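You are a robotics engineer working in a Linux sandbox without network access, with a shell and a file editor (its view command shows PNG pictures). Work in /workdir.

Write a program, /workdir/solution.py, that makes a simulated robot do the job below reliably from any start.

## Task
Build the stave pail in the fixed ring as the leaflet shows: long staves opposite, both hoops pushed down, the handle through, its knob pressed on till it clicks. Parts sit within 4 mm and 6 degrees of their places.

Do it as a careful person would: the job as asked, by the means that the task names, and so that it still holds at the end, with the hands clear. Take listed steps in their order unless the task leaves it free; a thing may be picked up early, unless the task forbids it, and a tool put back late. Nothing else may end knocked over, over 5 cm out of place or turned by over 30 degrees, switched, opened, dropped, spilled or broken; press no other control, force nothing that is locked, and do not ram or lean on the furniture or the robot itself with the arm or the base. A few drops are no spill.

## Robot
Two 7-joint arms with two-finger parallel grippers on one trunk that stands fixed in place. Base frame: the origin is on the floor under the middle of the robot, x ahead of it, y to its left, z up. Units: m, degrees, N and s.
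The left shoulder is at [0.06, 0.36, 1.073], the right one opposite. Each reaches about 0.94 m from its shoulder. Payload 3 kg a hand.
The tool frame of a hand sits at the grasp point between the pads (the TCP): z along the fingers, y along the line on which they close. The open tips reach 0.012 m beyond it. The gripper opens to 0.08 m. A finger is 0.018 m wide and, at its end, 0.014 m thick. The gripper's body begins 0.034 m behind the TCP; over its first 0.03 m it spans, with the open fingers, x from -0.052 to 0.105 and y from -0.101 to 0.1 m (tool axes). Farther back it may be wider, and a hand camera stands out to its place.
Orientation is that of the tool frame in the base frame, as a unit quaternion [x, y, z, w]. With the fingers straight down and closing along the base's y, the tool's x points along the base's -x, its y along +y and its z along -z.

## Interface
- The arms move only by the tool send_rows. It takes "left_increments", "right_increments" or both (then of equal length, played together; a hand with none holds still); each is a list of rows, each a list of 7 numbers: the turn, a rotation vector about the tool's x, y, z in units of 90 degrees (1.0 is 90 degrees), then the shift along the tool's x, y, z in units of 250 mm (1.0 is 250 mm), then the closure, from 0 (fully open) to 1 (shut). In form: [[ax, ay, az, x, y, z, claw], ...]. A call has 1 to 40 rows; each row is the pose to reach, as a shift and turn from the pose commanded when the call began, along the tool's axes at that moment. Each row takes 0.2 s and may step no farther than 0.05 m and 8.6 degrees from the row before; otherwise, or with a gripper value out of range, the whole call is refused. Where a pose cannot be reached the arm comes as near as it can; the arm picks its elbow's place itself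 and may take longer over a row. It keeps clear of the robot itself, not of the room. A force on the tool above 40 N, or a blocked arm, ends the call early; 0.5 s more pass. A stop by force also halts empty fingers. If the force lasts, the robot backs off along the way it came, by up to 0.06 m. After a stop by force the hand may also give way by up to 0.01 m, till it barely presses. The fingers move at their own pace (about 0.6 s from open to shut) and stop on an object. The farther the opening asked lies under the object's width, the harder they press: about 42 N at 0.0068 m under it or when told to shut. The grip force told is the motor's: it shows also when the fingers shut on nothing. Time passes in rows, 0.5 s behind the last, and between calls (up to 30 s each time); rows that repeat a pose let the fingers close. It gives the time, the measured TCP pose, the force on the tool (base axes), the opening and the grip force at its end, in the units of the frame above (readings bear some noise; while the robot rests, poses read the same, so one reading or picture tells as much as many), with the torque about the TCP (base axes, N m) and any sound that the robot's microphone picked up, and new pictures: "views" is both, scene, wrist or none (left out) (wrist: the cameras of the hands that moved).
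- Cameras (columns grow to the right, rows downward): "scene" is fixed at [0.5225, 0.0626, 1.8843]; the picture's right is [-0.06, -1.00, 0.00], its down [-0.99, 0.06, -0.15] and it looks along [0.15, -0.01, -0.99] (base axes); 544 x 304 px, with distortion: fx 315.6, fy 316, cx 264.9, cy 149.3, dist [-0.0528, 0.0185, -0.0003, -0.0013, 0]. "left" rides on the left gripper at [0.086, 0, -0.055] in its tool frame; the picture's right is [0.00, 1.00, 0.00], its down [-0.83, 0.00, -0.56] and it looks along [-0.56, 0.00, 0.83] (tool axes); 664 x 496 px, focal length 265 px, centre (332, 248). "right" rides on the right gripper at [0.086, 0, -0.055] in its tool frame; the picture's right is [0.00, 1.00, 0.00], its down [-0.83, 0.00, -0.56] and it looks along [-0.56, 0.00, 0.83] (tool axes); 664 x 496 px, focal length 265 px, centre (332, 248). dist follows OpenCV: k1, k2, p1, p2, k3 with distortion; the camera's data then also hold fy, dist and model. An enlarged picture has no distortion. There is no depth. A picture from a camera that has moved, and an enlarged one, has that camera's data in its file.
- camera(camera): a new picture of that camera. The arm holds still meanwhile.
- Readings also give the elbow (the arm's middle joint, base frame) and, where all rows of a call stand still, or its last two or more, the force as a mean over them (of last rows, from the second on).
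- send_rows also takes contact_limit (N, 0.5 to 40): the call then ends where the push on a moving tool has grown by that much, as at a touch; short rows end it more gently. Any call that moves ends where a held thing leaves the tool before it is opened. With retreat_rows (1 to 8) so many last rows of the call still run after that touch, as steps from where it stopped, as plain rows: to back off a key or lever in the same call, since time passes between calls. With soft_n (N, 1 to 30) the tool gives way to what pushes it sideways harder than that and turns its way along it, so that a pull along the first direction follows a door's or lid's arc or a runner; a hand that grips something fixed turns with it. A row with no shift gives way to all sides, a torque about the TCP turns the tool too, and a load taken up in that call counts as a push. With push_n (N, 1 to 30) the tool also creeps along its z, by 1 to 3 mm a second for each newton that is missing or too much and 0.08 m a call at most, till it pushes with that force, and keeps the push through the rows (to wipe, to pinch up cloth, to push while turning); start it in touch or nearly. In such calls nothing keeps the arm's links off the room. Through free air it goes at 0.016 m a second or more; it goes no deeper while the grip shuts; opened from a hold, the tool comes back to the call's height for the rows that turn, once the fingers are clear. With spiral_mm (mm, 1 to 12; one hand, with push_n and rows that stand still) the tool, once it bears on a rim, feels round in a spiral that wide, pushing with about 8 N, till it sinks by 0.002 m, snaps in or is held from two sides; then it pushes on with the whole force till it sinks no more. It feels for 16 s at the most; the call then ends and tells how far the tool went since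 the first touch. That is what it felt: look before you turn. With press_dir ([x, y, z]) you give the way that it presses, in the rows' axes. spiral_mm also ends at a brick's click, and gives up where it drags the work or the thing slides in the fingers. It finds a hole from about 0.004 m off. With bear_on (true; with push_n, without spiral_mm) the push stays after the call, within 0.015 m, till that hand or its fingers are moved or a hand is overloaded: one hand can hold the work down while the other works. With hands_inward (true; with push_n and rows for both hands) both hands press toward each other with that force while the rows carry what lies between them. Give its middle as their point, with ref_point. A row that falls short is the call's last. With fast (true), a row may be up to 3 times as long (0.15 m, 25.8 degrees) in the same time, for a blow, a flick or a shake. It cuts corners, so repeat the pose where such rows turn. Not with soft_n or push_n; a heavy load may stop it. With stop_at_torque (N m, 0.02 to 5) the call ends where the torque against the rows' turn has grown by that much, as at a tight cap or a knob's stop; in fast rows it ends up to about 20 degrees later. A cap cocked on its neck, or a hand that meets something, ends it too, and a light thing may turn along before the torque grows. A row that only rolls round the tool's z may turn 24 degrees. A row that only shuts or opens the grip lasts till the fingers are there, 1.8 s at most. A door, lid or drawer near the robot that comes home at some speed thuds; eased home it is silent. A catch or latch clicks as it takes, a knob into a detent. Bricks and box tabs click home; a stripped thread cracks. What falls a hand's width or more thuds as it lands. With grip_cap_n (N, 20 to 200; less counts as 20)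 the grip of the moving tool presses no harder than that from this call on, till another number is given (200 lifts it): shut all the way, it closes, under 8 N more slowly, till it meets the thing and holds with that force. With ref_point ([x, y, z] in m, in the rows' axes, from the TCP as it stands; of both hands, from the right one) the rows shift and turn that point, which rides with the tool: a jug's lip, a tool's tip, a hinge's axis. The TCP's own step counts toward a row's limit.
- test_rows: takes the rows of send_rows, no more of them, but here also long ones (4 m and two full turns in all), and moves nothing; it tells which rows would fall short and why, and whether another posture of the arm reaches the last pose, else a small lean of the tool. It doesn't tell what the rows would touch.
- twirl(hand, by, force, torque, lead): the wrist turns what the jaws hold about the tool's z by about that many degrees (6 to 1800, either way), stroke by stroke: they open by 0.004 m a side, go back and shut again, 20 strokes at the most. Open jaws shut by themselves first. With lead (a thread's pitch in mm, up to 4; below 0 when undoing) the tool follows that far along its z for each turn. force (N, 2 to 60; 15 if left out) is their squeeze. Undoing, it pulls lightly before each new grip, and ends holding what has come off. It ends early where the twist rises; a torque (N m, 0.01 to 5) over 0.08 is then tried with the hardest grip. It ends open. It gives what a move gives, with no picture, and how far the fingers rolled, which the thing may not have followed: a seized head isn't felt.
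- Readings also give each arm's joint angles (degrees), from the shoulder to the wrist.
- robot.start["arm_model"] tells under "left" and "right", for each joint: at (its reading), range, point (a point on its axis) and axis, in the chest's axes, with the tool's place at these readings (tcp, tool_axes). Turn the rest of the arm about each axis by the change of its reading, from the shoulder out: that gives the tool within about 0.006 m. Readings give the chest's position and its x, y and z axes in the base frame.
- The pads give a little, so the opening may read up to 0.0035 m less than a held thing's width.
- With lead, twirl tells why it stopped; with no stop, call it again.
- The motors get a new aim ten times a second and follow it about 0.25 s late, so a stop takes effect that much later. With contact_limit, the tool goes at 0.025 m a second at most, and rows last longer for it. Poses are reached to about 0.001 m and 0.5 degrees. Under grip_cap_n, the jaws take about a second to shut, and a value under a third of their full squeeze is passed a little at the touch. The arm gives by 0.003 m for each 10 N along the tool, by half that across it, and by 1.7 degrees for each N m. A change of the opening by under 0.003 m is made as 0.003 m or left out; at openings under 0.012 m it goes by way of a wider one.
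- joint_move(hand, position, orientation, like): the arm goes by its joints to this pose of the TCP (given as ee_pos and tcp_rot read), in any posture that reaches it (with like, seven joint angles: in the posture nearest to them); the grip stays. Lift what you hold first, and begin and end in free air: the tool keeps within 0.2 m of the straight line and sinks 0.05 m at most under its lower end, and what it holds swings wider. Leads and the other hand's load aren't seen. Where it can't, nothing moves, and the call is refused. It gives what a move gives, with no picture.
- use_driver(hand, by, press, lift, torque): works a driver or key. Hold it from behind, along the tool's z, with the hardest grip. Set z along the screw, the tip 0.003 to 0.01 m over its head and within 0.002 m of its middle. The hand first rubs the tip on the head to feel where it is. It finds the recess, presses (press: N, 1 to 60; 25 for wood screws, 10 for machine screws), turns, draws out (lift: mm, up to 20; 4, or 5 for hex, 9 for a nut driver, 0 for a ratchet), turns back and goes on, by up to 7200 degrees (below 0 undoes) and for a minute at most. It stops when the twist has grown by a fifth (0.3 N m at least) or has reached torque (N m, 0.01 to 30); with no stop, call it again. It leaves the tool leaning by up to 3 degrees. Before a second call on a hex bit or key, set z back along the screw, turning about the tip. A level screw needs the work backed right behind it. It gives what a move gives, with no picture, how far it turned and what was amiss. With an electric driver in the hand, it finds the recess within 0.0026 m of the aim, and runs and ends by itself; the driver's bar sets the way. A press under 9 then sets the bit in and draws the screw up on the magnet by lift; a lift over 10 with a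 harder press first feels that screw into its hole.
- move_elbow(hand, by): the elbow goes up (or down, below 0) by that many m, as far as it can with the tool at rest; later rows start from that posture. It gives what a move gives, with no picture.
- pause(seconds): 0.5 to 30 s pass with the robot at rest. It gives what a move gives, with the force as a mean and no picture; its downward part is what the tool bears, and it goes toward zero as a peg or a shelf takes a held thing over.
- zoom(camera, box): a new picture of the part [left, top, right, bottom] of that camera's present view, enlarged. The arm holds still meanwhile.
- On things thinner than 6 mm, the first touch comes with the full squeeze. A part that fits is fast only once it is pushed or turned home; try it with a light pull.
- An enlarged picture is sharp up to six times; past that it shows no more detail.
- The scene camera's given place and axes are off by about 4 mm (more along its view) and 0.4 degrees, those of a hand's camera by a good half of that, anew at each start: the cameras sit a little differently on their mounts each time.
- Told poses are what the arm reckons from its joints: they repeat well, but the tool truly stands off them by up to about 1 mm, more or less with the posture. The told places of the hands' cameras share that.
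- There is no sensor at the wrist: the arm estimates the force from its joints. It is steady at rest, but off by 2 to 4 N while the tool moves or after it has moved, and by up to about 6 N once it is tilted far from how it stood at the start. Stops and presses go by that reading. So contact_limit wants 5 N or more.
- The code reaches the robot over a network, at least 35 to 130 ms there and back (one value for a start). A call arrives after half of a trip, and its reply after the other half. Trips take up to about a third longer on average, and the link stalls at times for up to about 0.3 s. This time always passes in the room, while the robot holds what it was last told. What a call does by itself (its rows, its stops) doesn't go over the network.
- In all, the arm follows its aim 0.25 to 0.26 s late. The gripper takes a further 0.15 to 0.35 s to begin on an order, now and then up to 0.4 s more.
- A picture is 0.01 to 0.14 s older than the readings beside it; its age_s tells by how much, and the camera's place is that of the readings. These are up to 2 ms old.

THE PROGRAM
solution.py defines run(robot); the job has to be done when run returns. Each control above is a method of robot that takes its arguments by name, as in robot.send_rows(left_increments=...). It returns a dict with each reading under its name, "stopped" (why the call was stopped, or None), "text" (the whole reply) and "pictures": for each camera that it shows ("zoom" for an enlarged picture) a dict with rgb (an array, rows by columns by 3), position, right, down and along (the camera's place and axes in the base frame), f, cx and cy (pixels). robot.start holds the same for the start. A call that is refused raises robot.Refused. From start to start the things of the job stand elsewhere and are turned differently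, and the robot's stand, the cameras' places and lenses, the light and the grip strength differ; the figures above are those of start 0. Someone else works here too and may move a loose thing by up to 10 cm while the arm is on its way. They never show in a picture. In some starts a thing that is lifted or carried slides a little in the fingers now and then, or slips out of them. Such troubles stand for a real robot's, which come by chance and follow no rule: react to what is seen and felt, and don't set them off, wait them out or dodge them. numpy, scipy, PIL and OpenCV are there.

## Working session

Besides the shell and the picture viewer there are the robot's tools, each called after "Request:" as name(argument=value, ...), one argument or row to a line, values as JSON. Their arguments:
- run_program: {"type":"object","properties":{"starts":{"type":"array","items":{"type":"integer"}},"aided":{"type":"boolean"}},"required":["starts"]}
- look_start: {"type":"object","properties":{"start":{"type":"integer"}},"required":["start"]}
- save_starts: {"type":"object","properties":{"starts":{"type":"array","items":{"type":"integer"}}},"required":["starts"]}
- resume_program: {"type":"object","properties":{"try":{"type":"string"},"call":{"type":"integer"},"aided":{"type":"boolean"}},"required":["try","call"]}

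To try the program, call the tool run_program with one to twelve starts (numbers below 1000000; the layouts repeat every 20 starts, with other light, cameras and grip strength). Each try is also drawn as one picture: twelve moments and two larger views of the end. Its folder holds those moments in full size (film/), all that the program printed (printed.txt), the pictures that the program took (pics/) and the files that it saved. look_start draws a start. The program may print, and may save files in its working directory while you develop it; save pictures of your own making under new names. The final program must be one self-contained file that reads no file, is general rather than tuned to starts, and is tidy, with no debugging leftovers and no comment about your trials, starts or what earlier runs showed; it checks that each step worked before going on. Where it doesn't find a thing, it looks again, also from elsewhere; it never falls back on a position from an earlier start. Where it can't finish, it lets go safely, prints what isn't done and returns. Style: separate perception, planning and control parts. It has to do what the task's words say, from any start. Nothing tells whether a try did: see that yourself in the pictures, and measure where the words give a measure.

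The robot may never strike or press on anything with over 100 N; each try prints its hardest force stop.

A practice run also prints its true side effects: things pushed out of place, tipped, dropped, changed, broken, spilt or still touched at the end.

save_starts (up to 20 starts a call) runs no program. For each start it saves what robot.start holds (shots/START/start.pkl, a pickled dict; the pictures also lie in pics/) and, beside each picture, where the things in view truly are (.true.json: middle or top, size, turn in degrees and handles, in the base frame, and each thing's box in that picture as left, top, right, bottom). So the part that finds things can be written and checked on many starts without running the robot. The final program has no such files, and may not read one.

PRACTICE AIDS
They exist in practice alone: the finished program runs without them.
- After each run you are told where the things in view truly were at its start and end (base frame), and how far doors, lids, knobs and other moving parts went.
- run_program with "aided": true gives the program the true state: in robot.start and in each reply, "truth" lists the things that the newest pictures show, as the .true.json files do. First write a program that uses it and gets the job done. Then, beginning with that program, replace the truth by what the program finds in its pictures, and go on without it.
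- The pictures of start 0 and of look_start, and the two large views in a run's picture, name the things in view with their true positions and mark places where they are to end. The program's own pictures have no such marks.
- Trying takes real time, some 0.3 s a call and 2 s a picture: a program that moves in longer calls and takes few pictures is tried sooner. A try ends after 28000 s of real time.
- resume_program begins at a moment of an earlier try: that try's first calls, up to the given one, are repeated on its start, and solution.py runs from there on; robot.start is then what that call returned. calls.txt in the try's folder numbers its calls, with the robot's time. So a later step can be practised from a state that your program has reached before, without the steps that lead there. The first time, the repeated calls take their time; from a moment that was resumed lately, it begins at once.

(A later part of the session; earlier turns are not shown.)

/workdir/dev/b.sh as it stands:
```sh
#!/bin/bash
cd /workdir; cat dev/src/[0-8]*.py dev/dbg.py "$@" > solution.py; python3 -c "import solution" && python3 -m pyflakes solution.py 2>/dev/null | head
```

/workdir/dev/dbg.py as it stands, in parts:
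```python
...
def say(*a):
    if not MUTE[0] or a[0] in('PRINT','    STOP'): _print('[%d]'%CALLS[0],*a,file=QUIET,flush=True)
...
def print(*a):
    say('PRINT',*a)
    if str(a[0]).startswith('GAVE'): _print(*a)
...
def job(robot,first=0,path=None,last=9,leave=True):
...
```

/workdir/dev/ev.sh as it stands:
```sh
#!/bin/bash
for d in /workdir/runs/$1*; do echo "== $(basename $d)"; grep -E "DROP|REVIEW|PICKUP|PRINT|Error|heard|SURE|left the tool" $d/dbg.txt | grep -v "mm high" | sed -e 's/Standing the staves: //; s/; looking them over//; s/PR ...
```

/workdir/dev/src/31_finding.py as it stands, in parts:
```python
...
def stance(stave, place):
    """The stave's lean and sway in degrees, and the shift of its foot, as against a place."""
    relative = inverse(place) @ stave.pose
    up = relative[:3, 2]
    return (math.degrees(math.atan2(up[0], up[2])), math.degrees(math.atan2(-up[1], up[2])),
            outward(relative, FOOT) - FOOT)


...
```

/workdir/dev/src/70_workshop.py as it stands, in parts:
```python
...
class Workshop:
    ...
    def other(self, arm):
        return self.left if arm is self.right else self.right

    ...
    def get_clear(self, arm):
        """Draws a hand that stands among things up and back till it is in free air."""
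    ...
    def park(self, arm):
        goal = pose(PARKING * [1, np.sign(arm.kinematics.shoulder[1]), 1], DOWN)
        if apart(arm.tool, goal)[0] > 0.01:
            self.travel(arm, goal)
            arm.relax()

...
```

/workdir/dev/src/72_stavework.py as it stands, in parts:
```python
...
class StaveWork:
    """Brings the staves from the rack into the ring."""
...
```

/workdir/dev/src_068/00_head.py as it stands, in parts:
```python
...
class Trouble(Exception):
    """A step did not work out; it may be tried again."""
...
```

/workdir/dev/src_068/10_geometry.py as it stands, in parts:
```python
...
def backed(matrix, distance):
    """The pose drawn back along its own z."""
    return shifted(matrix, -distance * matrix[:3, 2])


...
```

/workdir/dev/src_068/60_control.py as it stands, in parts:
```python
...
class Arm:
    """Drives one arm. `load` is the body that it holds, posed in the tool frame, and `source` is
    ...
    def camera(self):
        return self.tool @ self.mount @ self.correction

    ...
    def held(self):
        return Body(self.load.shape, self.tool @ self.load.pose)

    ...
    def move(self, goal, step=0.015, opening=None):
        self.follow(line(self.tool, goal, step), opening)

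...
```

```bash
cd /workdir; cat dev/dbg.py dev/off.py dev/lib.py dev/ed.py; cat dev/t21.py dev/t23.py dev/t30.py; ls runs | tail -30
```

```text
import pickle,sys,time as _time
np.set_printoptions(precision=1,suppress=True,linewidth=200)
LOG=[]; CALLS=[0]; QUIET=open('dbg.txt','w'); G=globals()
MUTE=[False]
def say(*a):
    if not MUTE[0] or a[0] in('PRINT','    STOP'): _print('[%d]'%CALLS[0],*a,file=QUIET,flush=True)
_print=print
def print(*a):
    say('PRINT',*a)
    if str(a[0]).startswith('GAVE'): _print(*a)
class Spy:
    def __init__(s,r): s._r=r; s.start=r.start; s.Refused=r.Refused; s.truth=r.start.get('truth'); s.pic=None; s.last=None
    def __getattr__(s,n):
        f=getattr(s._r,n)
        def g(**kw):
            CALLS[0]+=1; r=f(**kw)
            if r.get('pictures'): s.truth=r.get('truth'); s.pic=list(r['pictures'].values())[0]
            if 'time' in r: s.last=r
            for l in r['text'].split('\n'):
                if 'heard' in l or 'out of reach' in l: say('   ',l[:150])
            if r.get('stopped'): say('    STOP',r['stopped'][:70],r['left_wrist_force'],r['right_wrist_force'])
            if 'left_increments' in kw and 'right_increments' in kw: say('   both',*(np.array(r[k])*f for k,f in(('left_ee_pos',1e3),('right_ee_pos',1e3),('left_wrist_force',1),('right_wrist_force',1))))
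            return r
        return g
def nm(shape): return next((k for k,v in G.items() if v is shape),None)
def near(truth,body):
    key={'SHO':'short','LON':'long','BRO':'broad','NAR':'narrow','HAN':'pail handle','KNO':'knob'}[nm(body.shape)[:3]]
    truth=[t for t in truth or [] if key in t['name']]
    if not truth: return ''
    t=min(truth,key=lambda t:np.linalg.norm(np.array(t['centre'])-body.middle))
    return 'vs truth %s tilt %s/%.1f'%((body.middle-t['centre']+OFF)*1e3,t['tilt'],angle(body.pose[:3,2],Z))
OFF=np.zeros(3)
def pack(x):
    if isinstance(x,list): return [pack(y) for y in x]
    if isinstance(x,Body): return (nm(x.shape),x.pose)
    return nm(x) if isinstance(x,Shape) else x
def spy(robot):
    R=Spy(robot); look=Arm.look
    def look2(s,around=None):
        v=look(s,around); pic=dict(R.pic); pic['rgb']=cv2.imencode('.jpg',np.ascontiguousarray(pic['rgb'],np.uint8),[1,97])[1]
        v.rec=dict(pic=pic,cam=v.pose,tool=s.tool,width=s.width,truth=R.truth,call=CALLS[0],arm=s.name); return v
    Arm.look=look2
    def wrap(name,show):
        f=G[name]
        def g(views,*a):
            a0=[pack(x) for x in a]; r=f(views,*a); t=[x for v in views for x in v.rec.get('truth') or []]
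            for v in views: v.rec['cam']=v.pose
            LOG.append(dict(fn=name,views=[v.rec for v in views],args=a0,out=r and r.pose))
            out='NONE' if r is None else show(r,views,t,*a)
            if out: say(name[7:],out)
            return r
        G[name]=g
    def st(r,views,t,shape,place,others,*a):
        l,s,f=stance(r,place); return 'lean %.1f sway %.1f foot %s sup %.2f %s'%(l,s,f*1e3,support(views,r,others),near(t,r))
    def se(r,views,t,stave,place,others):
        l,s,f=stance(r,place); sup=support(views,r,others)
        if abs(l)>1.5 or abs(s)>1.5 or np.abs(f).max()>.002 or sup<.6: return '%.0f '%azimuth(place[:3,0])+st(r,views,t,0,place,others)
    def hd(r,views,t,tool,load,others):
        b=Body(r.shape,tool@r.pose); d=r.pose@inverse(load.pose)
        return '%s shift %s turn %s sup %.2f %s'%(nm(r.shape)[:3],d[:3,3]*1e3,np.degrees(Rotation.from_matrix(d[:3,:3]).as_rotvec()),support(views,b,others),near(t,b))
    def ot(r,views,t,*a): return '%s %s sup %.2f %s'%(nm(r.shape),r.middle*1e3,support(views,r,a[-1]),near(t,r))
    wrap('refind_racked',st); wrap('refind_seated',se); wrap('refind_held',hd); wrap('refind_resting',ot); wrap('refind_hoop',ot)
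    frs=G['find_racked_staves']
    def frs2(views,rack):
        e=dict(fn='frs',views=[v.rec for v in views],args=[rack.pose],out=None); LOG.append(e); r=frs(views,rack); e['out']=pack(r)
        say('rack',rack.middle*1e3,' '.join('%.0f,%.0f:%.2f'%(*b.middle[:2]*1e3,support(views,b,[rack,*all_but(r,b)])) for b in r)); return r
    G['find_racked_staves']=frs2
    fp=G['footprints']
    def fp2(view,tint,variants,count=3,known=()):
        r=fp(view,tint,variants,count,known); LOG.append(dict(fn='fp',views=[view.rec],args=[tint,nm(variants[0].shape),pack(list(known))],out=pack(r)))
        say('footprints',nm(variants[0].shape),[tuple(int(x) for x in b.middle*1e3) for b in r]); return r
    G['footprints']=fp2
    reg=G['register']
    def reg2(v,l,o): r=reg(v,l,o); say('reg',v.rec['arm'][0],r*1e3,*['%.2f'%support([v],b,o) for b in l]); return r
    G['register']=reg2
    return R
def dump(): pickle.dump(LOG,open('log.pkl','wb'))
def save(shop,tag):
    S=dict(call=CALLS[0],arms=[(a.bias,a.correction,a.mount,a.kinematics.__dict__,pack(a.load),a.source,a.opening,a.focal,a.centre,a.picture_size) for a in shop.arms],
      tint=shop.tint,pail=shop.pail,rack=shop.rack.pose,floor=shop.floor,last={k:v for k,v in shop.robot.last.items() if k!='pictures'},**{k:pack(getattr(shop,k)) for k in ('racked','seated','fitted','strays','slots')})
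    pickle.dump(S,open('state_%s.pkl'%tag,'wb')); say('STATE',tag)
def restore(R,path):
    S=pickle.load(open(path,'rb')); B=lambda x: x and Body(G[x[0]],x[1]); shop=Workshop.__new__(Workshop); shop.robot=R; arms=[]; CALLS[0]=S['call']; R.last=S['last']
    for name,t in zip(('left','right'),S['arms']):
        a=Arm.__new__(Arm); a.robot,a.name=R,name; a.kinematics=Kinematics.__new__(Kinematics)
        a.bias,a.correction,a.mount,a.kinematics.__dict__,l,a.source,a.opening,a.focal,a.centre,a.picture_size=t; a.load=B(l); a.read(S['last']); arms.append(a)
    shop.left,shop.right=shop.arms=tuple(arms); shop.tint,shop.floor,shop.rack=S['tint'],S['floor'],Body(RACK,S['rack']); shop.set_pail(S['pail']); shop.keep_out=np.zeros((0,3))
    for k in ('racked','seated','fitted','strays','slots'): setattr(shop,k,[B(x) for x in S.get(k,S['racked'] if k=='slots' else [])])
    OFF[:]=np.array([.81,.1,.755])-shop.pail[:3,3]
    return shop
def report(R,tag,C=np.array([.81,.1])):
    out=[]
    for t in R.truth or []:
        c=np.array(t['centre']); d=c[:2]-C
        if np.linalg.norm(d)<.13 and t['name']!='pail bottom':
            if 'stave' in t['name']: out.append('%s%.0f r%.0f z%.0f t%d'%(t['name'][0],np.degrees(np.arctan2(d[1],d[0])),np.linalg.norm(d)*1e3,t['foot_top_z'][0]*1e3-755,t['tilt']))
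            else: out.append('%s %s t%d'%(t['name'],t['centre'],t['tilt']))
    say(tag,' | '.join(out))
def job(robot,first=0,path=None,last=9,leave=True):
    R=spy(robot); t=_time.time(); shop=restore(R,path) if path else Workshop(R)
    seat,insp=StaveWork.seat,StaveWork.inspect
    def seat2(s,arm,stave,place,plan,ar): say('=== seat',round(azimuth(place[:3,0])),arm.name,'cost %.1f'%plan.cost); save(shop,'s%d'%len(shop.seated)); return seat(s,arm,stave,place,plan,ar)
    rev,pp,ex=Stock.review,Stock.plan_pickup,Racking.exchange
    def rev2(s):
        for a in shop.arms: s.set_down(a)
        n=len(LOG); MUTE[0]=True; t=_time.time()
        try: rev(s)
        finally: MUTE[0]=False
        T=[x for v in LOG[n]['views'] for x in v.get('truth') or []]; del LOG[n+1:]
        say('REVIEW racked',len(shop.racked),'seated',len(shop.seated),'strays',['%s %s %s'%(nm(b.shape)[0],b.middle*1e3,near(T,b)) for b in shop.strays],'missing',s.missing(LONG_STAVE),s.missing(SHORT_STAVE),round(_time.time()-t)); save(shop,'r%d'%CALLS[0])
    def pp2(s,b):
        t=_time.time(); r=pp(s,b); say('PICKUP',b.middle*1e3,'out',b.pose[:3,0]*10,'up',b.pose[:3,2]*10,r and (r[0].name,round(r[1].cost*1e3,1),'edge' if on_edges(r[1].grip) else 'face',r[1].grip[:3,3]*1e3,r[1].tool[:3,2]*10,r[1].opening),round(_time.time()-t)); save(shop,'p%d'%CALLS[0]); return r
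    Stock.review,Stock.plan_pickup=rev2,pp2
    ms=Stock.make_sure_of; rs=G['refit_stray']; SH=[0]
    def rs2(*a): r=rs(*a); SH[0]=r[0]; return r
    def ms2(s,b): r=ms(s,b); m,MUTE[0]=MUTE[0],False; say('SURE',nm(b.shape)[0],b.middle*1e3,'%.2f'%SH[0],near(R.truth,b)); MUTE[0]=m; return r
    Stock.make_sure_of=ms2; G['refit_stray']=rs2
    def insp2(s,arm,lim): insp(s,arm,lim); report(R,'   ->')
    StaveWork.seat,StaveWork.inspect=seat2,insp2
    steps=steps_of(shop)
    try:
        for k in range(first,min(last+1,len(steps))):
            say('######## step',k,steps[k][0])
            if k==6 and first==6: steps[k][1].__self__.__dict__.update(restore_handle(shop))
            steps[k][1]()
            if k==0: OFF[:]=np.array([.81,.1,.755])-shop.pail[:3,3]; say('survey',shop.pail[:3,3]*1e3,shop.right.bias*1e3)
            report(R,'   =>'); save(shop,str(k))
    except (Trouble,robot.Refused) as e:
        import traceback; print('GAVE UP',k,e); say(traceback.format_exc()); save(shop,'fail')
    finally: dump()
    if leave: shop.leave()
def restore_handle(shop):
    u=sorted((b for b in shop.seated if b.shape is LONG_STAVE),key=lambda b:-b.middle[1]); a,b=(outward(x.pose,[outer_radius(HOLE_HEIGHT),0,HOLE_HEIGHT]) for x in u)
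    return dict(uprights=u,crowns=np.concatenate([x.cloud[x.shape.cloud[:,2]>SHORT_HEIGHT] for x in u]),entry=a,exit=b,axis=unit(a-b))
def rejoin(robot,path):
    R=spy(robot); shop=restore(R,path)
    for a in shop.arms: a.read(robot.start)
    return R,shop
def shot(v,name): cv2.imwrite(name,cv2.imdecode(v.rec['pic']['rgb'],1)[...,::-1])
exec(open('/workdir/dev/lib.py').read())
import os
os.makedirs('/tmp/off',exist_ok=True); os.chdir('/tmp/off'); exec(open('/workdir/dev/dbg.py').read()); os.chdir('/workdir'); print=_print
np.set_printoptions(precision=3)
class NoRobot:
    Refused=KeyError
def offshop(run,tag): return restore(NoRobot(),f'/workdir/runs/{run}/state_{tag}.pkl')
def logof(run): return pickle.load(open(f'/workdir/runs/{run}/log.pkl','rb'))
def B(x): return Body(G[x[0]],x[1])
import glob,pickle,sys,time,json
exec(''.join(open(f).read() for f in sorted(glob.glob('/workdir/dev/src/[0-9]*.py'))))
from PIL import Image
np.set_printoptions(precision=2,suppress=True,linewidth=200)
def data(n): return pickle.load(open(sorted(glob.glob(f'/workdir/runs/*_start{n}/data.pkl'))[-1],'rb'))
def mkview(d,corr=np.eye(4)):
    if d['pic']['rgb'].ndim<3: d['pic']['rgb']=cv2.imdecode(d['pic']['rgb'],1)
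    corr=d['cam'] if 'cam' in d else camera_pose(d['pic'])@corr
    v=View(d['pic'],corr,Body(finger_shape(d['width']),d['tool']) if 'tool' in d else None); v.rgb=d['pic']['rgb']; return v
def draw(v,bodies,others=(),k=1):
    im=cv2.cvtColor(v.lab,cv2.COLOR_Lab2RGB); im=cv2.resize((im*255).astype(np.uint8),None,fx=k,fy=k,interpolation=cv2.INTER_CUBIC)
    for b in bodies:
        i=v.edges_of(b,[o for o in [*bodies,*others] if o is not b])
        if len(i):
            for p in (v.normals_of(b,i)[0]+.5)*k-.5: cv2.circle(im,(int(p[0]*16),int(p[1]*16)),10,(255,0,255),-1,cv2.LINE_AA,4)
    return im
def sheet(ims,cols=2,w=None):
    if w: ims=[cv2.resize(i,(w,int(i.shape[0]*w/i.shape[1])),interpolation=cv2.INTER_AREA) for i in ims]
    H=max(i.shape[0] for i in ims); W=max(i.shape[1] for i in ims); out=np.zeros((H*((len(ims)+cols-1)//cols),W*cols,3),np.uint8)
    for k,i in enumerate(ims): out[k//cols*H:k//cols*H+i.shape[0],k%cols*W:k%cols*W+i.shape[1]]=i
    Image.fromarray(out).save('/workdir/pics/m.png')
PAIL=pose([.81,.1,.755])
def rackb(x,y): return Body(LONG_STAVE if x>.8 else SHORT_STAVE,pose([x+(0.0706 if x>.8 else 0.0728),y,0.748],turn(Z,180)))
def calibrated(D):
    out={}
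    for arm in('left','right'):
        P,C=calibrate([mkview(d) for d in D['views'] if d['tag']=='cal' and d['arm']==arm],PAIL); out[arm]=(PAIL[:3,3]-P[:3,3],C)
    def mk(d):
        b,C=out[d['arm']]; v=mkview(d,C); v.pose[:3,3]+=b; return v
    return mk
def sub(p,*pairs):
    p='/workdir/dev/src/'+p; s=open(p).read()
    for a,b in pairs:
        if isinstance(a,tuple): i=s.index(a[0]); a=s[i:s.index(a[1],i)] if a[1] else s[i:]
        assert a in s,(p,a); s=s.replace(a,b)
    open(p,'w').write(s)
exec(open('/workdir/dev/off.py').read())
L=logof(sys.argv[1]); a,b=int(sys.argv[2]),int(sys.argv[3]); seen=set()
for e in L:
    for v in e['views']:
        if a<=v['call']<=b and v['call'] not in seen:
            seen.add(v['call'])
            print(v['call'],v['arm'][0],(v['tool'][:3,3]*1e3).round(),' '.join('%s%s t%d'%(t['name'][0],[int(x*1e3) for x in t['centre']],t['tilt']) for t in v['truth'] if 'stave' in t['name'] and t['centre'][1]>-.05))
exec(open('/workdir/dev/off.py').read())
def review_views(run,call):
    for e in logof(run):
        if len(e['views'])>=5 and e['fn']=='refind_seated' and -45<e['views'][-1]['call']-call<=0: return [mkview(v) for v in e['views']],e
if __name__=='__main__':
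  run=sys.argv[1]; views,e=review_views(run,int(sys.argv[2]))
  shop=offshop(run,'r'+sys.argv[2])
  known=shop.racked+shop.seated
  print([(t['centre'],t['tilt'],t['yaw']) for t in e['views'][-2]['truth'] if t['tilt']>20 and 'stave' in t['name']])
  ims=[]
  for v in views[-3:]:
    ims+=[draw(v,[],shop.base),np.repeat(((wood_map(v,SHORT_STAVE,shop.tint,known)+1)*127).astype(np.uint8)[...,None],3,2)]
  sheet(ims,2)
exec(open('/workdir/dev/off.py').read())
def stock_of(shop): return Stock(shop,[Body(s,shop.pail@pose(axes=turn(Z,d))) for s,d in [(LONG_STAVE,90),(LONG_STAVE,-90)]+[(SHORT_STAVE,d) for d in StaveWork.SHORT_PLACES]])
def show(stock,st):
    t=time.time(); r=stock.plan_pickup(st)
    print('   ',r and (r[0].name,round(r[1].cost*1e3,1),'edge' if on_edges(r[1].grip) else 'face',r[1].grip[:3,3]*1e3,r[1].tool[:3,2],r[1].tool[:3,1],r[1].opening),round(time.time()-t))
if __name__=='__main__':
  shop=offshop('068_start83','p1228'); show(stock_of(shop),shop.strays[0])
  for tag in ('r704','r901','r1036','r1218'):
    shop=offshop('068_start83',tag); up=np.array([-0.946,-0.318,0.06]); out=np.array([.06,.02,1]); out=unit(out-dot(out,unit(up))*unit(up))
    st=centred(SHORT_STAVE,np.column_stack([out,np.cross(unit(up),out),unit(up)]),.7745,(.821,.103) if tag=='r704' else (.806,.099)); shop.strays=[st]
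    print(tag,[round(azimuth(b.pose[:3,0])) for b in shop.seated]); show(stock_of(shop),st)
065_start69
065_start70
065_start71
065_start72
066_start73
066_start74
067_start46
067_start58
067_start62
067_start63
067_start67
067_start72
068_start75
068_start76
068_start77
068_start78
068_start79
068_start80
068_start81
068_start82
068_start83
068_start84
068_start85
068_start86
069_start87
069_start88
069_start89
069_start90
069_start91
069_start92
```

```bash
cd /workdir; dev/ev.sh 069_start92 170 | head -90
```

```text
== 069_start92
[152] a stave does not stand in the groove
[220] SURE L [809. 78.9 775.8] 0.80 ~ [ 0.1 -0.7 0.7] tilt 86/85.9
[220] REVIEW racked 9 seated 0 missing 0 0 187
[229] PICKUP [809. 78.9 775.8] out [-0. 0.7 10. ] up [ -0. -10. 0.7] ('left', (4.7), 'edge', ([ 78. , 0. , 100.3]), ([ 0., -6., -8.]), 0.072) 7
[347] REVIEW racked 10 seated 0 missing 0 0 70
[406] a stave does not stand in the groove
[471] SURE L [809. 84.9 775.9] 0.82 ~ [ 0. -0.6 0.8] tilt 86/85.8
[471] REVIEW racked 9 seated 0 missing 0 0 193
[480] PICKUP [809. 84.9 775.9] out [-0. 0.7 10. ] up [ -0. -10. 0.7] ('left', (4.7), 'edge', ([ 77. , 0. , 103.6]), ([-0. , -3.3, -9.4]), 0.072) 13
[493] DROP lift LONG_STAVE [808.4 84.8 836. ]
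[562] SURE L [809.1 85.8 775.3] 0.74 ~ [0.1 0.2 0.2] tilt 86/85.6
[562] REVIEW racked 9 seated 0 missing 0 0 203
[572] PICKUP [809.1 85.8 775.3] out [-0.1 0.8 10. ] up [ -0. -10. 0.8] ('left', (4.9), 'edge', ([78.1, 0. , 78.2]), ([ 0.1, -0.2, -10. ]), 0.072) 5
[678] REVIEW racked 10 seated 0 missing 0 0 85
[717] DROP lift LONG_STAVE [861.5 -73.4 900.7]
[777] SURE L [ 780.6 -136. 822.2] 0.77 ~ [0.6 0.5 0.1] tilt 58/57.8
[777] REVIEW racked 9 seated 0 missing 0 0 168
[782] PICKUP [ 780.6 -136. 822.2] out [-5.7 1.3 -8.1] up [-8.1 -2.4 5.3] ('right', (0.9), 'edge', ([ 62.1, 0. , 141.1]), ([-1.9, 2.1, -9.6]), 0.072) 6
[804] DROP carry LONG_STAVE [739. -7.2 907.6]
[872] SURE L [773.8 70.7 774.2] 0.76 ~ [-0.2 0.1 0.1] tilt 96/95.7
[872] REVIEW racked 9 seated 0 missing 0 0 184
[993] PICKUP [773.8 70.7 774.2] out [ 0.5 -1. -9.9] up [-0. 10. -1.] ('left', (3.9), 'edge', ([77.9, 0. , 18.1]), ([ 2.5, 1.1, -9.6]), 0.0756) 19
[1001] the fingers did not close on it
[1068] SURE L [763.5 73.6 773.7] 0.76 ~ [-0.4 0.1 0.7] tilt 96/95.5
[1068] REVIEW racked 7 seated 2 missing 0 0 180
[1077] PICKUP [763.5 73.6 773.7] out [ 0.5 -1. -9.9] up [ 0.8 9.9 -1. ] ('left', (3.9), 'edge', ([77.9, 0. , 18.1]), ([ 2.7, 0.9, -9.6]), 0.0756) 29
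[1209] REVIEW racked 8 seated 2 missing 0 0 97
[1381] as it is held, there is no way down to the stave's place
[1464] SURE L [809.7 140.5 844.8] 0.46 ~ [ 0.8 -1. -0.3] tilt 20/27.6
[1464] REVIEW racked 5 seated 4 missing 1 0 322
[1485] A stave leans; setting it upright
[1531] The bottom has shifted; dragging it back
[1550] The bottom has shifted; dragging it back
[1565] The bottom has shifted; dragging it back
[1608] A stave leans; setting it upright
[1635] a stave does not stand in the groove
[1698] SURE L [978.2 197.3 751. ] 0.78 ~ [ 0.3 -0.2 -0.1] tilt 91/91.0
[1698] REVIEW racked 3 seated 5 missing 0 1 160
[1707] PICKUP [978.2 197.3 751. ] out [-2.1 -0.5 -9.8] up [ 3.2 -9.5 -0.2] None 2
[1733] PICKUP [978.2 197.3 751. ] out [-2.1 -0.5 -9.8] up [ 3.2 -9.5 -0.2] None 1
[1784] its tongue does not find the groove
[1868] SURE L [988.4 215.8 750.1] 0.81 ~ [ 0.4 0.3 -0. ] tilt 91/91.5
[1868] REVIEW racked 3 seated 5 missing 0 1 146
[1878] PICKUP [988.4 215.8 750.1] out [-2. -0.1 -9.8] up [ 1.6 -9.9 -0.3] None 2
[1888] the fingers met something
[1958] SURE L [997. 187.9 762.6] 0.29 ~ [ 9. -27.6 12.6] tilt 91/98.4
[1975] SURE L [988.2 216. 750.1] 0.81 ~ [0.3 0.4 0. ] tilt 91/91.5
[1975] REVIEW racked 3 seated 5 missing 0 1 264
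[1984] PICKUP [988.2 216. 750.1] out [-2. -0.1 -9.8] up [ 1.6 -9.9 -0.3] None 2
[2035] its tongue does not find the groove
[2116] SURE L [993.9 222.6 749.7] 0.79 ~ [ 0.9 0. -0.3] tilt 91/91.1
[2129] SURE S [642.4 115.9 759.1] 0.28 ~ [-121.6 75.4 -57. ] tilt 0/89.3
[2129] REVIEW racked 3 seated 5 missing 0 1 184
[2138] PICKUP [993.9 222.6 749.7] out [-1.2 0.1 -9.9] up [ 1. -9.9 -0.2] None 2
[2190] its tongue does not find the groove
[2242] REVIEW racked 3 seated 5 missing 1 1 95
[2325] its tongue does not find the groove
[2410] SURE S [808.3 141.6 756.5] 0.61 ~ [-42.7 -19. -59.6] tilt 0/94.3
[2410] REVIEW racked 3 seated 5 missing 1 0 139
[2471] its tongue does not find the groove
[2530] REVIEW racked 3 seated 5 missing 1 1 102
[2573] the left arm fell short
[2641] SURE S [808.8 141.3 756.1] 0.63 ~ [-42.1 -18.2 -60. ] tilt 0/93.8
[2641] REVIEW racked 3 seated 5 missing 1 0 154
[2703] its tongue does not find the groove
[2783] SURE S [ 656.1 -193.1 771.9] 0.24 ~ [ 8.1 -94.6 -37.1] tilt 0/96.7
[2783] REVIEW racked 3 seated 5 missing 1 1 195
[2798] the left arm fell short
[2864] SURE L [942.7 188.4 805.9] 0.22 ~ [-45.3 -29.1 60.8] tilt 94/136.0
[2864] REVIEW racked 3 seated 5 missing 1 1 185
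[2925] its tongue does not find the groove
[3012] SURE L [987.6 217.2 746.3] 0.54 ~ [-0.4 -0.4 1.2] tilt 94/93.3
[3012] REVIEW racked 3 seated 5 missing 0 1 151
[3072] its tongue does not find the groove
[3072] GAVE UP 1 no further stave gets into the ring
```

```bash
cd /workdir; dev/ev.sh 068 120 | grep -v "^\[.*SURE" | head -70; ls runs/068_start75; tail -30 runs/068_start75/printed.txt
```

```text
== 068_start75
[210] as it is held, there is no way down to the stave's place
[269] REVIEW racked 8 seated 2 missing 0 0 105
[478] as it is held, there is no way down to the stave's place
[539] REVIEW racked 3 seated 7 missing 0 0 95
== 068_start76
[103]  row 5 (left hand)
[162] REVIEW racked 9 seated 0 missing 0 0 189
[167] PICKUP [955. -83.1 761.7] out [ 1. -0.1 9.9] up [ 9.9 1.1 -1. ] ('right', (15.4), 'edge', ([86.1, 0. , 14.9]), ([ 
[177]  row 4 (right hand)
[239] REVIEW racked 9 seated 0 missing 1 0 156
[602] a stave is lost or lies where no hand can take it
[662] REVIEW racked 0 seated 8 missing 1 1 196
[668] a stave is lost or lies where no hand can take it
[729] REVIEW racked 0 seated 8 missing 0 1 147
[735] PICKUP [955.8 -76. 763.1] out [ 0.9 -0. 10. ] up [ 9.9 1.3 -0.9] ('right', (1.1), 'edge', ([78.8, 0. , 40.7]), ([ 
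[837] REVIEW racked 1 seated 7 missing 0 2 78
[852]  row 14 (right hand)
[896] REVIEW racked 0 seated 8 missing 1 1 99
[901] a stave is lost or lies where no hand can take it
[942] REVIEW racked 0 seated 8 missing 1 1 99
[952] a stave is lost or lies where no hand can take it
[1012] REVIEW racked 0 seated 8 missing 0 1 138
[1017] PICKUP [709.7 -10. 776.6] out [2.4 1.8 9.5] up [-5.5 8.4 -0.2] ('right', (9.5), 'face', ([ 70.3, -20.2, 105. ]), 
[1024] the fingers did not close on it
[1087] REVIEW racked 0 seated 8 missing 0 1 154
[1089] PICKUP [722.6 -5.4 768.8] out [1.9 2.3 9.5] up [-4.2 9. -1.4] ('right', (1.7), 'edge', ([73.2, 0. , 72.5]), ([-2.
[1207] REVIEW racked 1 seated 8 missing 0 1 120
[1259] a stave is lost or lies where no hand can take it
[1305] REVIEW racked 0 seated 9 missing 0 1 88
[1310] a stave is lost or lies where no hand can take it
[1352] REVIEW racked 0 seated 9 missing 0 1 86
[1362] a stave is lost or lies where no hand can take it
[1407] REVIEW racked 0 seated 9 missing 0 1 89
[1412] a stave is lost or lies where no hand can take it
[1412] GAVE UP 1 no further stave gets into the ring
== 068_start77
[607] Picking up a part: it is no longer where it lay
== 068_start78
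[151] A stave leans; setting it upright
[179] A stave leans; setting it upright
== 068_start79
== 068_start80
[151] A stave leans; setting it upright
== 068_start81
== 068_start82
== 068_start83
[224] as it is held, there is no way down to the stave's place
[283] REVIEW racked 8 seated 2 missing 0 0 124
[299] A stave leans; setting it upright
[315] the left arm was stopped: stopped in row 19 (left hand): the force on the tool passed its limit at 42 N (the readi
[359] REVIEW racked 8 seated 2 missing 0 0 104
[373] A stave leans; setting it upright
[534]  row 4 (left hand)
[578] REVIEW racked 5 seated 5 missing 0 0 128
[627] as it is held, there is no way down to the stave's place
[704] REVIEW racked 5 seated 4 missing 0 1 129
[828] as it is held, there is no way down to the stave's place
[901] REVIEW racked 4 seated 5 missing 0 1 93
[961] as it is held, there is no way down to the stave's place
[1036] REVIEW racked 3 seated 6 missing 0 1 116
[1138]  row 4 (right hand)
[1218] REVIEW racked 0 seated 8 missing 0 1 149
[1228] PICKUP [734. -7.5 746. ] out [ 0.3 -1.5 -9.9] up [-9. 4.2 -0.9] None 3
[1228] a stave is lost or lies where no hand can take it
[1301] REVIEW racked 0 seated 8 missing 0 1 142
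[1304] PICKUP [734.3 -8. 746.3] out [ 0.2 -1.5 -9.9] up [-9. 4.2 -0.8] None 3
[1304] a stave is lost or lies where no hand can take it
[1381] REVIEW racked 0 seated 8 missing 0 1 155
[1386] PICKUP [734.5 -8. 746.5] out [ 0.2 -1.5 -9.9] up [-9. 4.2 -0.8] None 2
calls.txt
dbg.txt
film
film.png
log.pkl
pics
printed.txt
solution.py
state_0.pkl
state_1.pkl
state_2.pkl
state_3.pkl
state_4.pkl
state_5.pkl
state_6.pkl
state_7.pkl
state_8.pkl
state_r269.pkl
state_r539.pkl
state_s0.pkl
state_s1.pkl
state_s2.pkl
state_s3.pkl
state_s4.pkl
state_s5.pkl
state_s6.pkl
state_s7.pkl
state_s8.pkl
state_s9.pkl
```

```bash
cd /workdir; sed -n 1,45p runs/069_start92/dbg.txt | cut -c1-220; python3 dev/t21.py 069_start92 90 160 | cut -c1-200
```

```text
[0] ######## step 0 finding the parts
[9] footprints RING_DISC [(806, 102, 775), (774, 110, 835), (742, 118, 865)]
[9] footprints RACK [(748, -171, 754)]
[92] footprints RACK [(748, -179, 754)]
[92] rack [ 748.  -180.   754.6] 647,-264:0.85 715,-181:0.86 647,-181:0.86 715,-264:0.85 647,-98:0.84 715,-98:0.88 783,-180:0.72 783,-97:0.72 854,-263:0.75 853,-97:0.76
[92] survey [809.   99.6 754.1] [-0.9 -1.3  0.5]
[92]    => 
[92] STATE 0
[92] ######## step 1 standing the staves in the ring
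[92] === seat 90 left cost 7.3
[92] STATE s0
[102] racked lean -0.6 sway -0.0 foot [-0.1 -0.2 -0.1] sup 0.89 vs truth [1.2 0.2 0. ] tilt 0/0.6
[110] held LON shift [-1.9 -0.6  2.8] turn [1.8 0.8 1.5] sup 0.90 vs truth [ 0.7 -0.5  0.9] tilt 1/0.9
[112] held LON shift [0.3 0.3 0.4] turn [1.1 0.2 0.8] sup 0.91 vs truth [ 0.6 -1.1  0.2] tilt 0/0.3
[142] seated NONE
[147] seated NONE
[152] seated NONE
[152] PRINT Standing the staves: a stave does not stand in the groove; looking them over
[220] SURE L [809.   78.9 775.8] 0.80 vs truth [ 0.1 -0.7  0.7] tilt 86/85.9
[220] REVIEW racked 9 seated 0 strays ['L [809.   78.9 775.8] vs truth [ 0.1 -0.7  0.7] tilt 86/85.9'] missing 0 0 187
[220] STATE r220
[229]    -> l-90 r20 z2 t86
[229] PICKUP [809.   78.9 775.8] out [-0.   0.7 10. ] up [ -0.  -10.    0.7] ('left', np.float64(4.7), 'edge', array([ 78. ,   0. , 100.3]), array([ 0., -6., -8.]), 0.072) 7
[229] STATE p229
[229] PRINT A stave has fallen; picking it up
[249] held LON shift [-0.4  0.5 -0.3] turn [-0.4  0.8  0.2] sup 0.57 vs truth [ 0.2 -0.2 -0.6] tilt 86/85.1
[264] held LON shift [0.1 0.2 0.7] turn [ 0.2 -0.3  0. ] sup 0.88 vs truth [ 0.1 -0.4 -0.1] tilt 61/60.4
[277] held LON shift [ 1.5 -0.4  0.4] turn [0.1 0.4 0.5] sup 0.73 vs truth [0.5 0.5 0.5] tilt 1/0.8
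[279] held LON shift [-1.  -0.1  0.7] turn [-0.4  0.8 -0.3] sup 0.70 vs truth [ 1.6  0.  -0.4] tilt 1/0.9
[283]     STOP stopped in row 9 (right hand): the force on the tool changed by as muc [1.2, -0.6, -0.4] [-0.4, 1.8, -0.5]
[283] PRINT The stave stands 17 mm high; trying again
[285] held LON shift [-0.3 -0.   0.1] turn [ 0.   0.3 -0.3] sup 0.71 vs truth [ 2.  0. -2.] tilt 1/0.7
[289]     STOP stopped in row 9 (right hand): the force on the tool changed by as muc [2.0, -0.5, -0.5] [-0.3, 2.0, 0.7]
[289] PRINT The stave stands 16 mm high; trying again
[291] held LON shift [ 0.5 -0.1 -0.4] turn [-0.1 -1.5  0.2] sup 0.71 vs truth [ 0.2 -0.  -1. ] tilt 2/1.6
[347] REVIEW racked 10 seated 0 strays [] missing 0 0 70
[347] STATE r347
[347] === seat 90 left cost 11.4
[347] STATE s0
[355] racked lean -0.3 sway 0.0 foot [-0.2  0.2  0.6] sup 0.87 vs truth [0.9 0.6 0.5] tilt 3/3.7
[363] held LON shift [-0.8 -0.1  0.6] turn [-1.3 -0.  -0.6] sup 0.88 vs truth [ 0.5 -0.4  0.5] tilt 0/0.5
[365] held LON shift [ 0.1 -0.2  0.4] turn [-0.7 -0.  -0.3] sup 0.85 vs truth [ 0.3 -1.1  0.8] tilt 0/0.3
[396] seated NONE
[401] seated NONE
[406] seated NONE
92 r [ 752. -220. 1051.] 
102 l [853. -97. 954.] 
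110 l [809. 172. 971.] l[809, 171, 894] t1
112 l [809. 175. 961.] l[809, 174, 884] t0
142 l [ 780.  144. 1018.] l[810, 80, 776] t86
147 l [732.  32. 994.] l[810, 80, 776] t86
152 l [793. 215. 983.] l[810, 80, 776] t86
```

```bash
cd /workdir; sed -n 100,160p runs/069_start92/calls.txt | cut -c1-200; ls runs/069_start92/film | head -20; ls runs/069_start92/pics | head -50 | tr '\n' ' '
```

```text
100 143.0 s send_rows
101 144.0 s send_rows
102 144.1 s zoom
103 146.5 s send_rows
104 148.6 s send_rows
105 150.4 s send_rows
106 155.3 s send_rows
107 156.4 s send_rows
108 157.4 s send_rows
109 158.4 s send_rows
110 158.5 s zoom
111 160.9 s send_rows
112 161.0 s zoom
113 163.3 s send_rows
114 164.3 s send_rows
115 165.3 s send_rows
116 168.3 s send_rows
117 175.2 s send_rows
118 180.4 s send_rows
119 182.2 s send_rows
120 183.2 s send_rows
121 184.2 s send_rows
122 185.6 s send_rows
123 186.6 s send_rows
124 187.6 s send_rows
125 188.6 s send_rows
126 190.0 s send_rows
127 191.2 s send_rows
128 192.8 s send_rows
129 194.4 s send_rows
130 196.3 s send_rows
131 201.5 s send_rows
132 203.3 s send_rows
133 204.9 s send_rows
134 206.3 s send_rows
135 211.5 s send_rows
136 213.2 s send_rows
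137 214.2 s send_rows
138 218.3 s send_rows
139 219.3 s send_rows
140 220.3 s send_rows
141 221.3 s send_rows
142 221.4 s zoom
143 225.9 s send_rows
144 226.9 s send_rows
145 227.9 s send_rows
146 228.9 s send_rows
147 229.0 s zoom
148 234.8 s send_rows
149 235.8 s send_rows
150 236.8 s send_rows
151 237.8 s send_rows
152 237.9 s zoom
153 241.5 s send_rows
154 243.1 s send_rows
155 244.3 s send_rows
156 245.5 s send_rows
157 248.9 s send_rows
158 250.6 s send_rows
159 251.6 s send_rows
160 252.6 s send_rows
00_0s.png
01_101s.png
02_211s.png
03_571s.png
04_890s.png
05_1373s.png
06_1917s.png
07_2759s.png
08_3223s.png
09_3989s.png
10_4654s.png
11_5548s.png
000_left.json 000_left.png 000_right.json 000_right.png 000_scene.json 000_scene.png 010_left.json 010_left.png 016_zoom.json 016_zoom.png 022_zoom.json 022_zoom.png 028_zoom.json 028_zoom.png 034_zoom.json 034_zoom.png 040_zoom.json 040_zoom.png 046_zoom.json 046_zoom.png 060_zoom.json 060_zoom.png 066_zoom.json 066_zoom.png 074_zoom.json 074_zoom.png 080_zoom.json 080_zoom.png 086_zoom.json 086_zoom.png 092_zoom.json 092_zoom.png 098_zoom.json 098_zoom.png 1007_zoom.json 1007_zoom.png 1018_zoom.json 1018_zoom.png 1026_zoom.json 1026_zoom.png 1028_zoom.json 1028_zoom.png 104_zoom.json 104_zoom.png 1056_zoom.json 1056_zoom.png 1063_zoom.json 1063_zoom.png 1080_right.json 1080_right.png 
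```

```bash
cd /workdir; sed -n 88,93p runs/069_start92/calls.txt; cat > dev/m3.py <<'E'
def run(robot):
    lg=StaveWork.let_go_guarded
    def lg2(s,arm,place):
        send=Arm._send
        def peek(tag):
            R=arm.robot; r=R.camera(camera='scene'); 
            for t in r['truth']:
                if 'long' in t['name'] and t['centre'][1]>-.03: say(tag,t['centre'],t['tilt'],t.get('foot_top_z'),'w %.1f'%(arm.width*1e3),R.last[arm.name+'_wrist_force'])
            for t in r['truth']:
                if 'bottom' in t['name']: say('      bottom',t['centre'])
        def send2(a,poses,**o):
            r=send(a,poses,**o); peek('%s %s op %.1f'%(a.name,a.tool[:3,3]*1e3,a.opening*1e3)); return r
        peek('start'); say('stance',stance(arm.held(),place))
        Arm._send=send2; lg(s,arm,place)
        arm.load=None; arm.move(backed(arm.tool,.025),.008)
        s.shop.get_clear(arm); s.shop.park(s.shop.other(arm))
        raise Trouble('end')
    StaveWork.let_go_guarded=lg2
    StaveWork.PATIENCE=0
    job(robot,1,'/workdir/runs/069_start92/state_0.pkl',1,leave=False)
E
dev/b.sh dev/m3.py
```

```text
88 122.6 s send_rows
89 123.6 s send_rows
90 124.6 s send_rows
91 125.6 s send_rows
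92 125.7 s zoom
93 132.0 s send_rows
```

Request:
resume_program(
  try="069_start92",
  call=91,
  aided=true,
)

```text
start 92: the program ran to its end; ended at 210 s after 69 calls; force stops 0; side effects: none; picture: runs/070_start92/film.png
truly, at the start (base frame, m): long stave middle [0.854, -0.263, 0.843], turned -180.0 degrees; short stave middle [0.785, -0.18, 0.81], turned -180.0 degrees; short stave middle [0.785, -0.097, 0.81], turned -180.0 degrees; short stave middle [0.717, -0.263, 0.81], turned -180.0 degrees; short stave middle [0.717, -0.18, 0.81], turned -180.0 degrees; long stave middle [0.854, -0.097, 0.843], turned -180.0 degrees; short stave middle [0.717, -0.097, 0.81], turned -180.0 degrees; short stave middle [0.649, -0.263, 0.81], turned -180.0 degrees; short stave middle [0.649, -0.18, 0.81], turned -180.0 degrees; short stave middle [0.649, -0.097, 0.81], turned -180.0 degrees; broad hoop middle [0.895, 0.377, 0.749], turned -80.0 degrees; narrow hoop middle [0.683, 0.435, 0.746], turned -88.0 degrees; pail handle middle [0.644, 0.134, 0.758], turned 0.0 degrees; handle knob middle [0.636, 0.015, 0.75], turned 14.0 degrees; pail bottom middle [0.81, 0.1, 0.761], turned -90.0 degrees
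truly, at the end (base frame, m): long stave middle [0.854, -0.263, 0.843], turned -180.0 degrees; short stave middle [0.785, -0.18, 0.81], turned -180.0 degrees; short stave middle [0.785, -0.097, 0.81], turned -180.0 degrees; short stave middle [0.717, -0.263, 0.81], turned -180.0 degrees; short stave middle [0.717, -0.18, 0.81], turned -180.0 degrees; long stave middle [0.81, 0.172, 0.85], turned 89.0 degrees; short stave middle [0.717, -0.097, 0.81], turned -180.0 degrees; short stave middle [0.649, -0.263, 0.81], turned -180.0 degrees; short stave middle [0.649, -0.18, 0.81], turned -180.0 degrees; short stave middle [0.649, -0.097, 0.81], turned -180.0 degrees; broad hoop middle [0.895, 0.377, 0.749], turned -80.0 degrees; narrow hoop middle [0.683, 0.435, 0.746], turned -88.0 degrees; pail handle middle [0.644, 0.134, 0.758], turned 0.0 degrees; handle knob middle [0.636, 0.015, 0.75], turned 14.0 degrees; pail bottom middle [0.81, 0.1, 0.761], turned -90.0 degrees; leaflet middle [1.114, 0.221, 0.873], turned -88.0 degrees
GAVE UP 1 no further stave gets into the ring
```

```bash
cd /workdir; cat runs/070_start92/dbg.txt | cut -c1-200
```

```text
[92] ######## step 1 standing the staves in the ring
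[92] === seat 90 left cost 7.3
[92] STATE s0
[102] racked lean -0.4 sway -0.1 foot [-0.2 -0.2 -0.2] sup 0.87 vs truth [ 1.   0.2 -0. ] tilt 0/0.4
[110] held LON shift [-1.  -0.   1.2] turn [ 0.4 -0.1  0.1] sup 0.89 vs truth [ 0.1 -0.4  0.2] tilt 0/0.2
[112] held LON shift [0.1 0.2 0.3] turn [0.  0.  0.1] sup 0.89 vs truth [ 0.5 -0.6  1. ] tilt 0/0.3
[117] start [0.809, 0.172, 0.852] 0 [0.757, 0.947] w 42.8 [3.0, -1.6, 0.1]
[117]       bottom [0.81, 0.1, 0.761]
[117] stance (-0.09418498486311834, -0.28149252293351784, array([0., 0., 0.]))
[119] right [ 500.4 -450.3 1050.6] op 0.0 [0.809, 0.172, 0.852] 0 [0.757, 0.947] w 42.8 [3.0, -1.7, 0.0]
[119]       bottom [0.81, 0.1, 0.761]
[121] right [785.9 114.4 917.1] op 0.0 [0.809, 0.172, 0.852] 0 [0.756, 0.947] w 42.8 [2.3, -1.7, -0.1]
[121]       bottom [0.81, 0.1, 0.761]
[123] right [786.7 115.5 916.4] op 0.0 [0.809, 0.172, 0.851] 0 [0.756, 0.947] w 42.8 [2.0, -1.4, -1.0]
[123]       bottom [0.81, 0.1, 0.761]
[125] right [786.7 113.9 916. ] op 0.0 [0.809, 0.172, 0.851] 0 [0.756, 0.947] w 42.8 [2.2, -1.2, -1.0]
[125]       bottom [0.81, 0.1, 0.761]
[127] right [786.8 114.8 917.3] op 0.0 [0.809, 0.172, 0.851] 0 [0.756, 0.947] w 42.8 [2.1, -1.4, -0.9]
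[127]       bottom [0.81, 0.1, 0.761]
[129] right [795.5 137.3 892.1] op 0.0 [0.809, 0.173, 0.851] 0 [0.756, 0.947] w 42.8 [2.5, -1.7, -0.7]
[129]       bottom [0.81, 0.1, 0.761]
[131] right [795.3 137.5 892.1] op 0.0 [0.809, 0.172, 0.851] 0 [0.756, 0.947] w 42.8 [2.4, -1.7, -0.7]
[131]       bottom [0.81, 0.1, 0.761]
[133] right [795.4 137.6 892.2] op 0.0 [0.809, 0.173, 0.851] 0 [0.756, 0.947] w 42.8 [2.5, -1.6, -0.7]
[133]       bottom [0.81, 0.1, 0.761]
[135] right [795.3 137.6 892.2] op 0.0 [0.809, 0.172, 0.851] 0 [0.756, 0.947] w 42.8 [2.5, -1.7, -0.7]
[135]       bottom [0.81, 0.1, 0.761]
[137] right [795.8 145.2 891.7] op 0.0 [0.809, 0.172, 0.851] 0 [0.756, 0.947] w 42.8 [2.5, -1.6, -0.9]
[137]       bottom [0.81, 0.1, 0.761]
[139] left [808.8 173.  927.3] op 39.8 [0.809, 0.173, 0.851] 0 [0.756, 0.946] w 43.0 [2.4, -1.7, -0.8]
[139]       bottom [0.81, 0.1, 0.761]
[141] left [808.8 173.  927.4] op 43.3 [0.809, 0.171, 0.85] 1 [0.755, 0.945] w 43.5 [2.5, -1.5, -0.2]
[141]       bottom [0.81, 0.1, 0.761]
[143] left [808.8 173.  927.3] op 51.8 [0.81, 0.172, 0.85] 0 [0.755, 0.945] w 51.5 [2.4, -1.7, -0.3]
[143]       bottom [0.81, 0.1, 0.761]
[145] right [795.3 150.3 892.5] op 0.0 [0.81, 0.174, 0.85] 1 [0.755, 0.946] w 51.5 [2.4, -1.6, -0.2]
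[145]       bottom [0.81, 0.1, 0.761]
[147] right [796.  140.4 891.6] op 0.0 [0.81, 0.172, 0.85] 0 [0.755, 0.945] w 51.5 [2.6, -1.6, -0.4]
[147]       bottom [0.81, 0.1, 0.761]
[149] right [786.6 113.9 916.8] op 0.0 [0.81, 0.172, 0.85] 0 [0.755, 0.945] w 51.5 [3.0, -1.0, -0.3]
[149]       bottom [0.81, 0.1, 0.761]
[151] left [808.8 173.  927.2] op 72.0 [0.81, 0.172, 0.85] 0 [0.755, 0.945] w 72.5 [2.9, -1.0, -0.2]
[151]       bottom [0.81, 0.1, 0.761]
[153] left [808.8 192.  943.3] op 72.0 [0.81, 0.172, 0.85] 0 [0.755, 0.945] w 72.5 [3.0, -1.6, -1.8]
[153]       bottom [0.81, 0.1, 0.761]
[155] right [ 500.4 -449.4 1052.3] op 0.0 [0.81, 0.172, 0.85] 0 [0.755, 0.945] w 72.5 [1.3, -1.7, -0.7]
[155]       bottom [0.81, 0.1, 0.761]
[157] right [ 500.2 -449.7 1049.9] op 0.0 [0.81, 0.172, 0.85] 0 [0.755, 0.945] w 72.5 [1.7, -2.1, -1.1]
[157]       bottom [0.81, 0.1, 0.761]
[159] right [ 500.2 -449.7 1050. ] op 0.0 [0.81, 0.172, 0.85] 0 [0.755, 0.945] w 72.5 [1.5, -2.2, -1.2]
[159]       bottom [0.81, 0.1, 0.761]
[161] right [ 499.7 -450.7 1050.1] op 0.0 [0.81, 0.172, 0.85] 0 [0.755, 0.945] w 72.5 [1.5, -2.3, -1.2]
[161]       bottom [0.81, 0.1, 0.761]
[161] PRINT Standing the staves: end; looking them over
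[161] PRINT GAVE UP 1 no further stave gets into the ring
[161] Traceback (most recent call last):
  File "solution.py", line 3271, in job
    steps[k][1]()
    ~~~~~~~~~~~^^
  File "solution.py", line 2615, in run
    raise Trouble("no further stave gets into the ring")
<run_path>.Trouble: no further stave gets into the ring

[161] STATE fail
```

```bash
cd /workdir; cat > solution.py <<'E'
def run(robot):
    for k in range(3):
        r=robot.camera(camera='scene')
        print([(t['name'][0],t['centre'],t['tilt']) for t in r['truth'] if ('long' in t['name'] and t['centre'][1]>-.03) or 'bottom' in t['name']])
        robot.pause(seconds=1)
    print([(k,robot.start[k]) for k in('left_ee_pos','left_gripper_width','right_ee_pos')])
E
```

```text
(no output)
```

Request:
resume_program(
  try="069_start92",
  call=131,
  aided=true,
)

```text
start 92: the program ran to its end; ended at 207 s after 6 calls; force stops 0; side effects: pail stave5 is still touched; picture: runs/071_start92/film.png
truly, at the start (base frame, m): long stave middle [0.854, -0.263, 0.843], turned -180.0 degrees; short stave middle [0.785, -0.18, 0.81], turned -180.0 degrees; short stave middle [0.785, -0.097, 0.81], turned -180.0 degrees; short stave middle [0.717, -0.263, 0.81], turned -180.0 degrees; short stave middle [0.717, -0.18, 0.81], turned -180.0 degrees; long stave middle [0.854, -0.097, 0.843], turned -180.0 degrees; short stave middle [0.717, -0.097, 0.81], turned -180.0 degrees; short stave middle [0.649, -0.263, 0.81], turned -180.0 degrees; short stave middle [0.649, -0.18, 0.81], turned -180.0 degrees; short stave middle [0.649, -0.097, 0.81], turned -180.0 degrees; broad hoop middle [0.895, 0.377, 0.749], turned -80.0 degrees; narrow hoop middle [0.683, 0.435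, 0.746], turned -88.0 degrees; pail handle middle [0.644, 0.134, 0.758], turned 0.0 degrees; handle knob middle [0.636, 0.015, 0.75], turned 14.0 degrees; pail bottom middle [0.81, 0.1, 0.761], turned -90.0 degrees
truly, at the end (base frame, m): long stave middle [0.854, -0.263, 0.843], turned -180.0 degrees; short stave middle [0.785, -0.18, 0.81], turned -180.0 degrees; short stave middle [0.785, -0.097, 0.81], turned -180.0 degrees; short stave middle [0.717, -0.263, 0.81], turned -180.0 degrees; short stave middle [0.717, -0.18, 0.81], turned -180.0 degrees; long stave middle [0.81, 0.168, 0.85], turned 88.0 degrees; short stave middle [0.717, -0.097, 0.81], turned -180.0 degrees; short stave middle [0.649, -0.263, 0.81], turned -180.0 degrees; short stave middle [0.649, -0.18, 0.81], turned -180.0 degrees; short stave middle [0.649, -0.097, 0.81], turned -180.0 degrees; broad hoop middle [0.895, 0.377, 0.749], turned -80.0 degrees; narrow hoop middle [0.683, 0.435, 0.746], turned -88.0 degrees; pail handle middle [0.644, 0.134, 0.758], turned 0.0 degrees; handle knob middle [0.636, 0.015, 0.75], turned 14.0 degrees; pail bottom middle [0.81, 0.099, 0.761], turned -90.0 degrees; leaflet middle [1.114, 0.221, 0.873], turned -88.0 degrees
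[('l', [0.81, 0.168, 0.85], 3), ('p', [0.81, 0.099, 0.761], 0)]
[('l', [0.81, 0.168, 0.85], 3), ('p', [0.81, 0.099, 0.761], 0)]
[('l', [0.81, 0.168, 0.85], 3), ('p', [0.81, 0.099, 0.761], 0)]
[('left_ee_pos', [0.8089, 0.1742, 0.9286]), ('left_gripper_width', 0.0512), ('right_ee_pos', [0.7955, 0.1419, 0.8909])]
```

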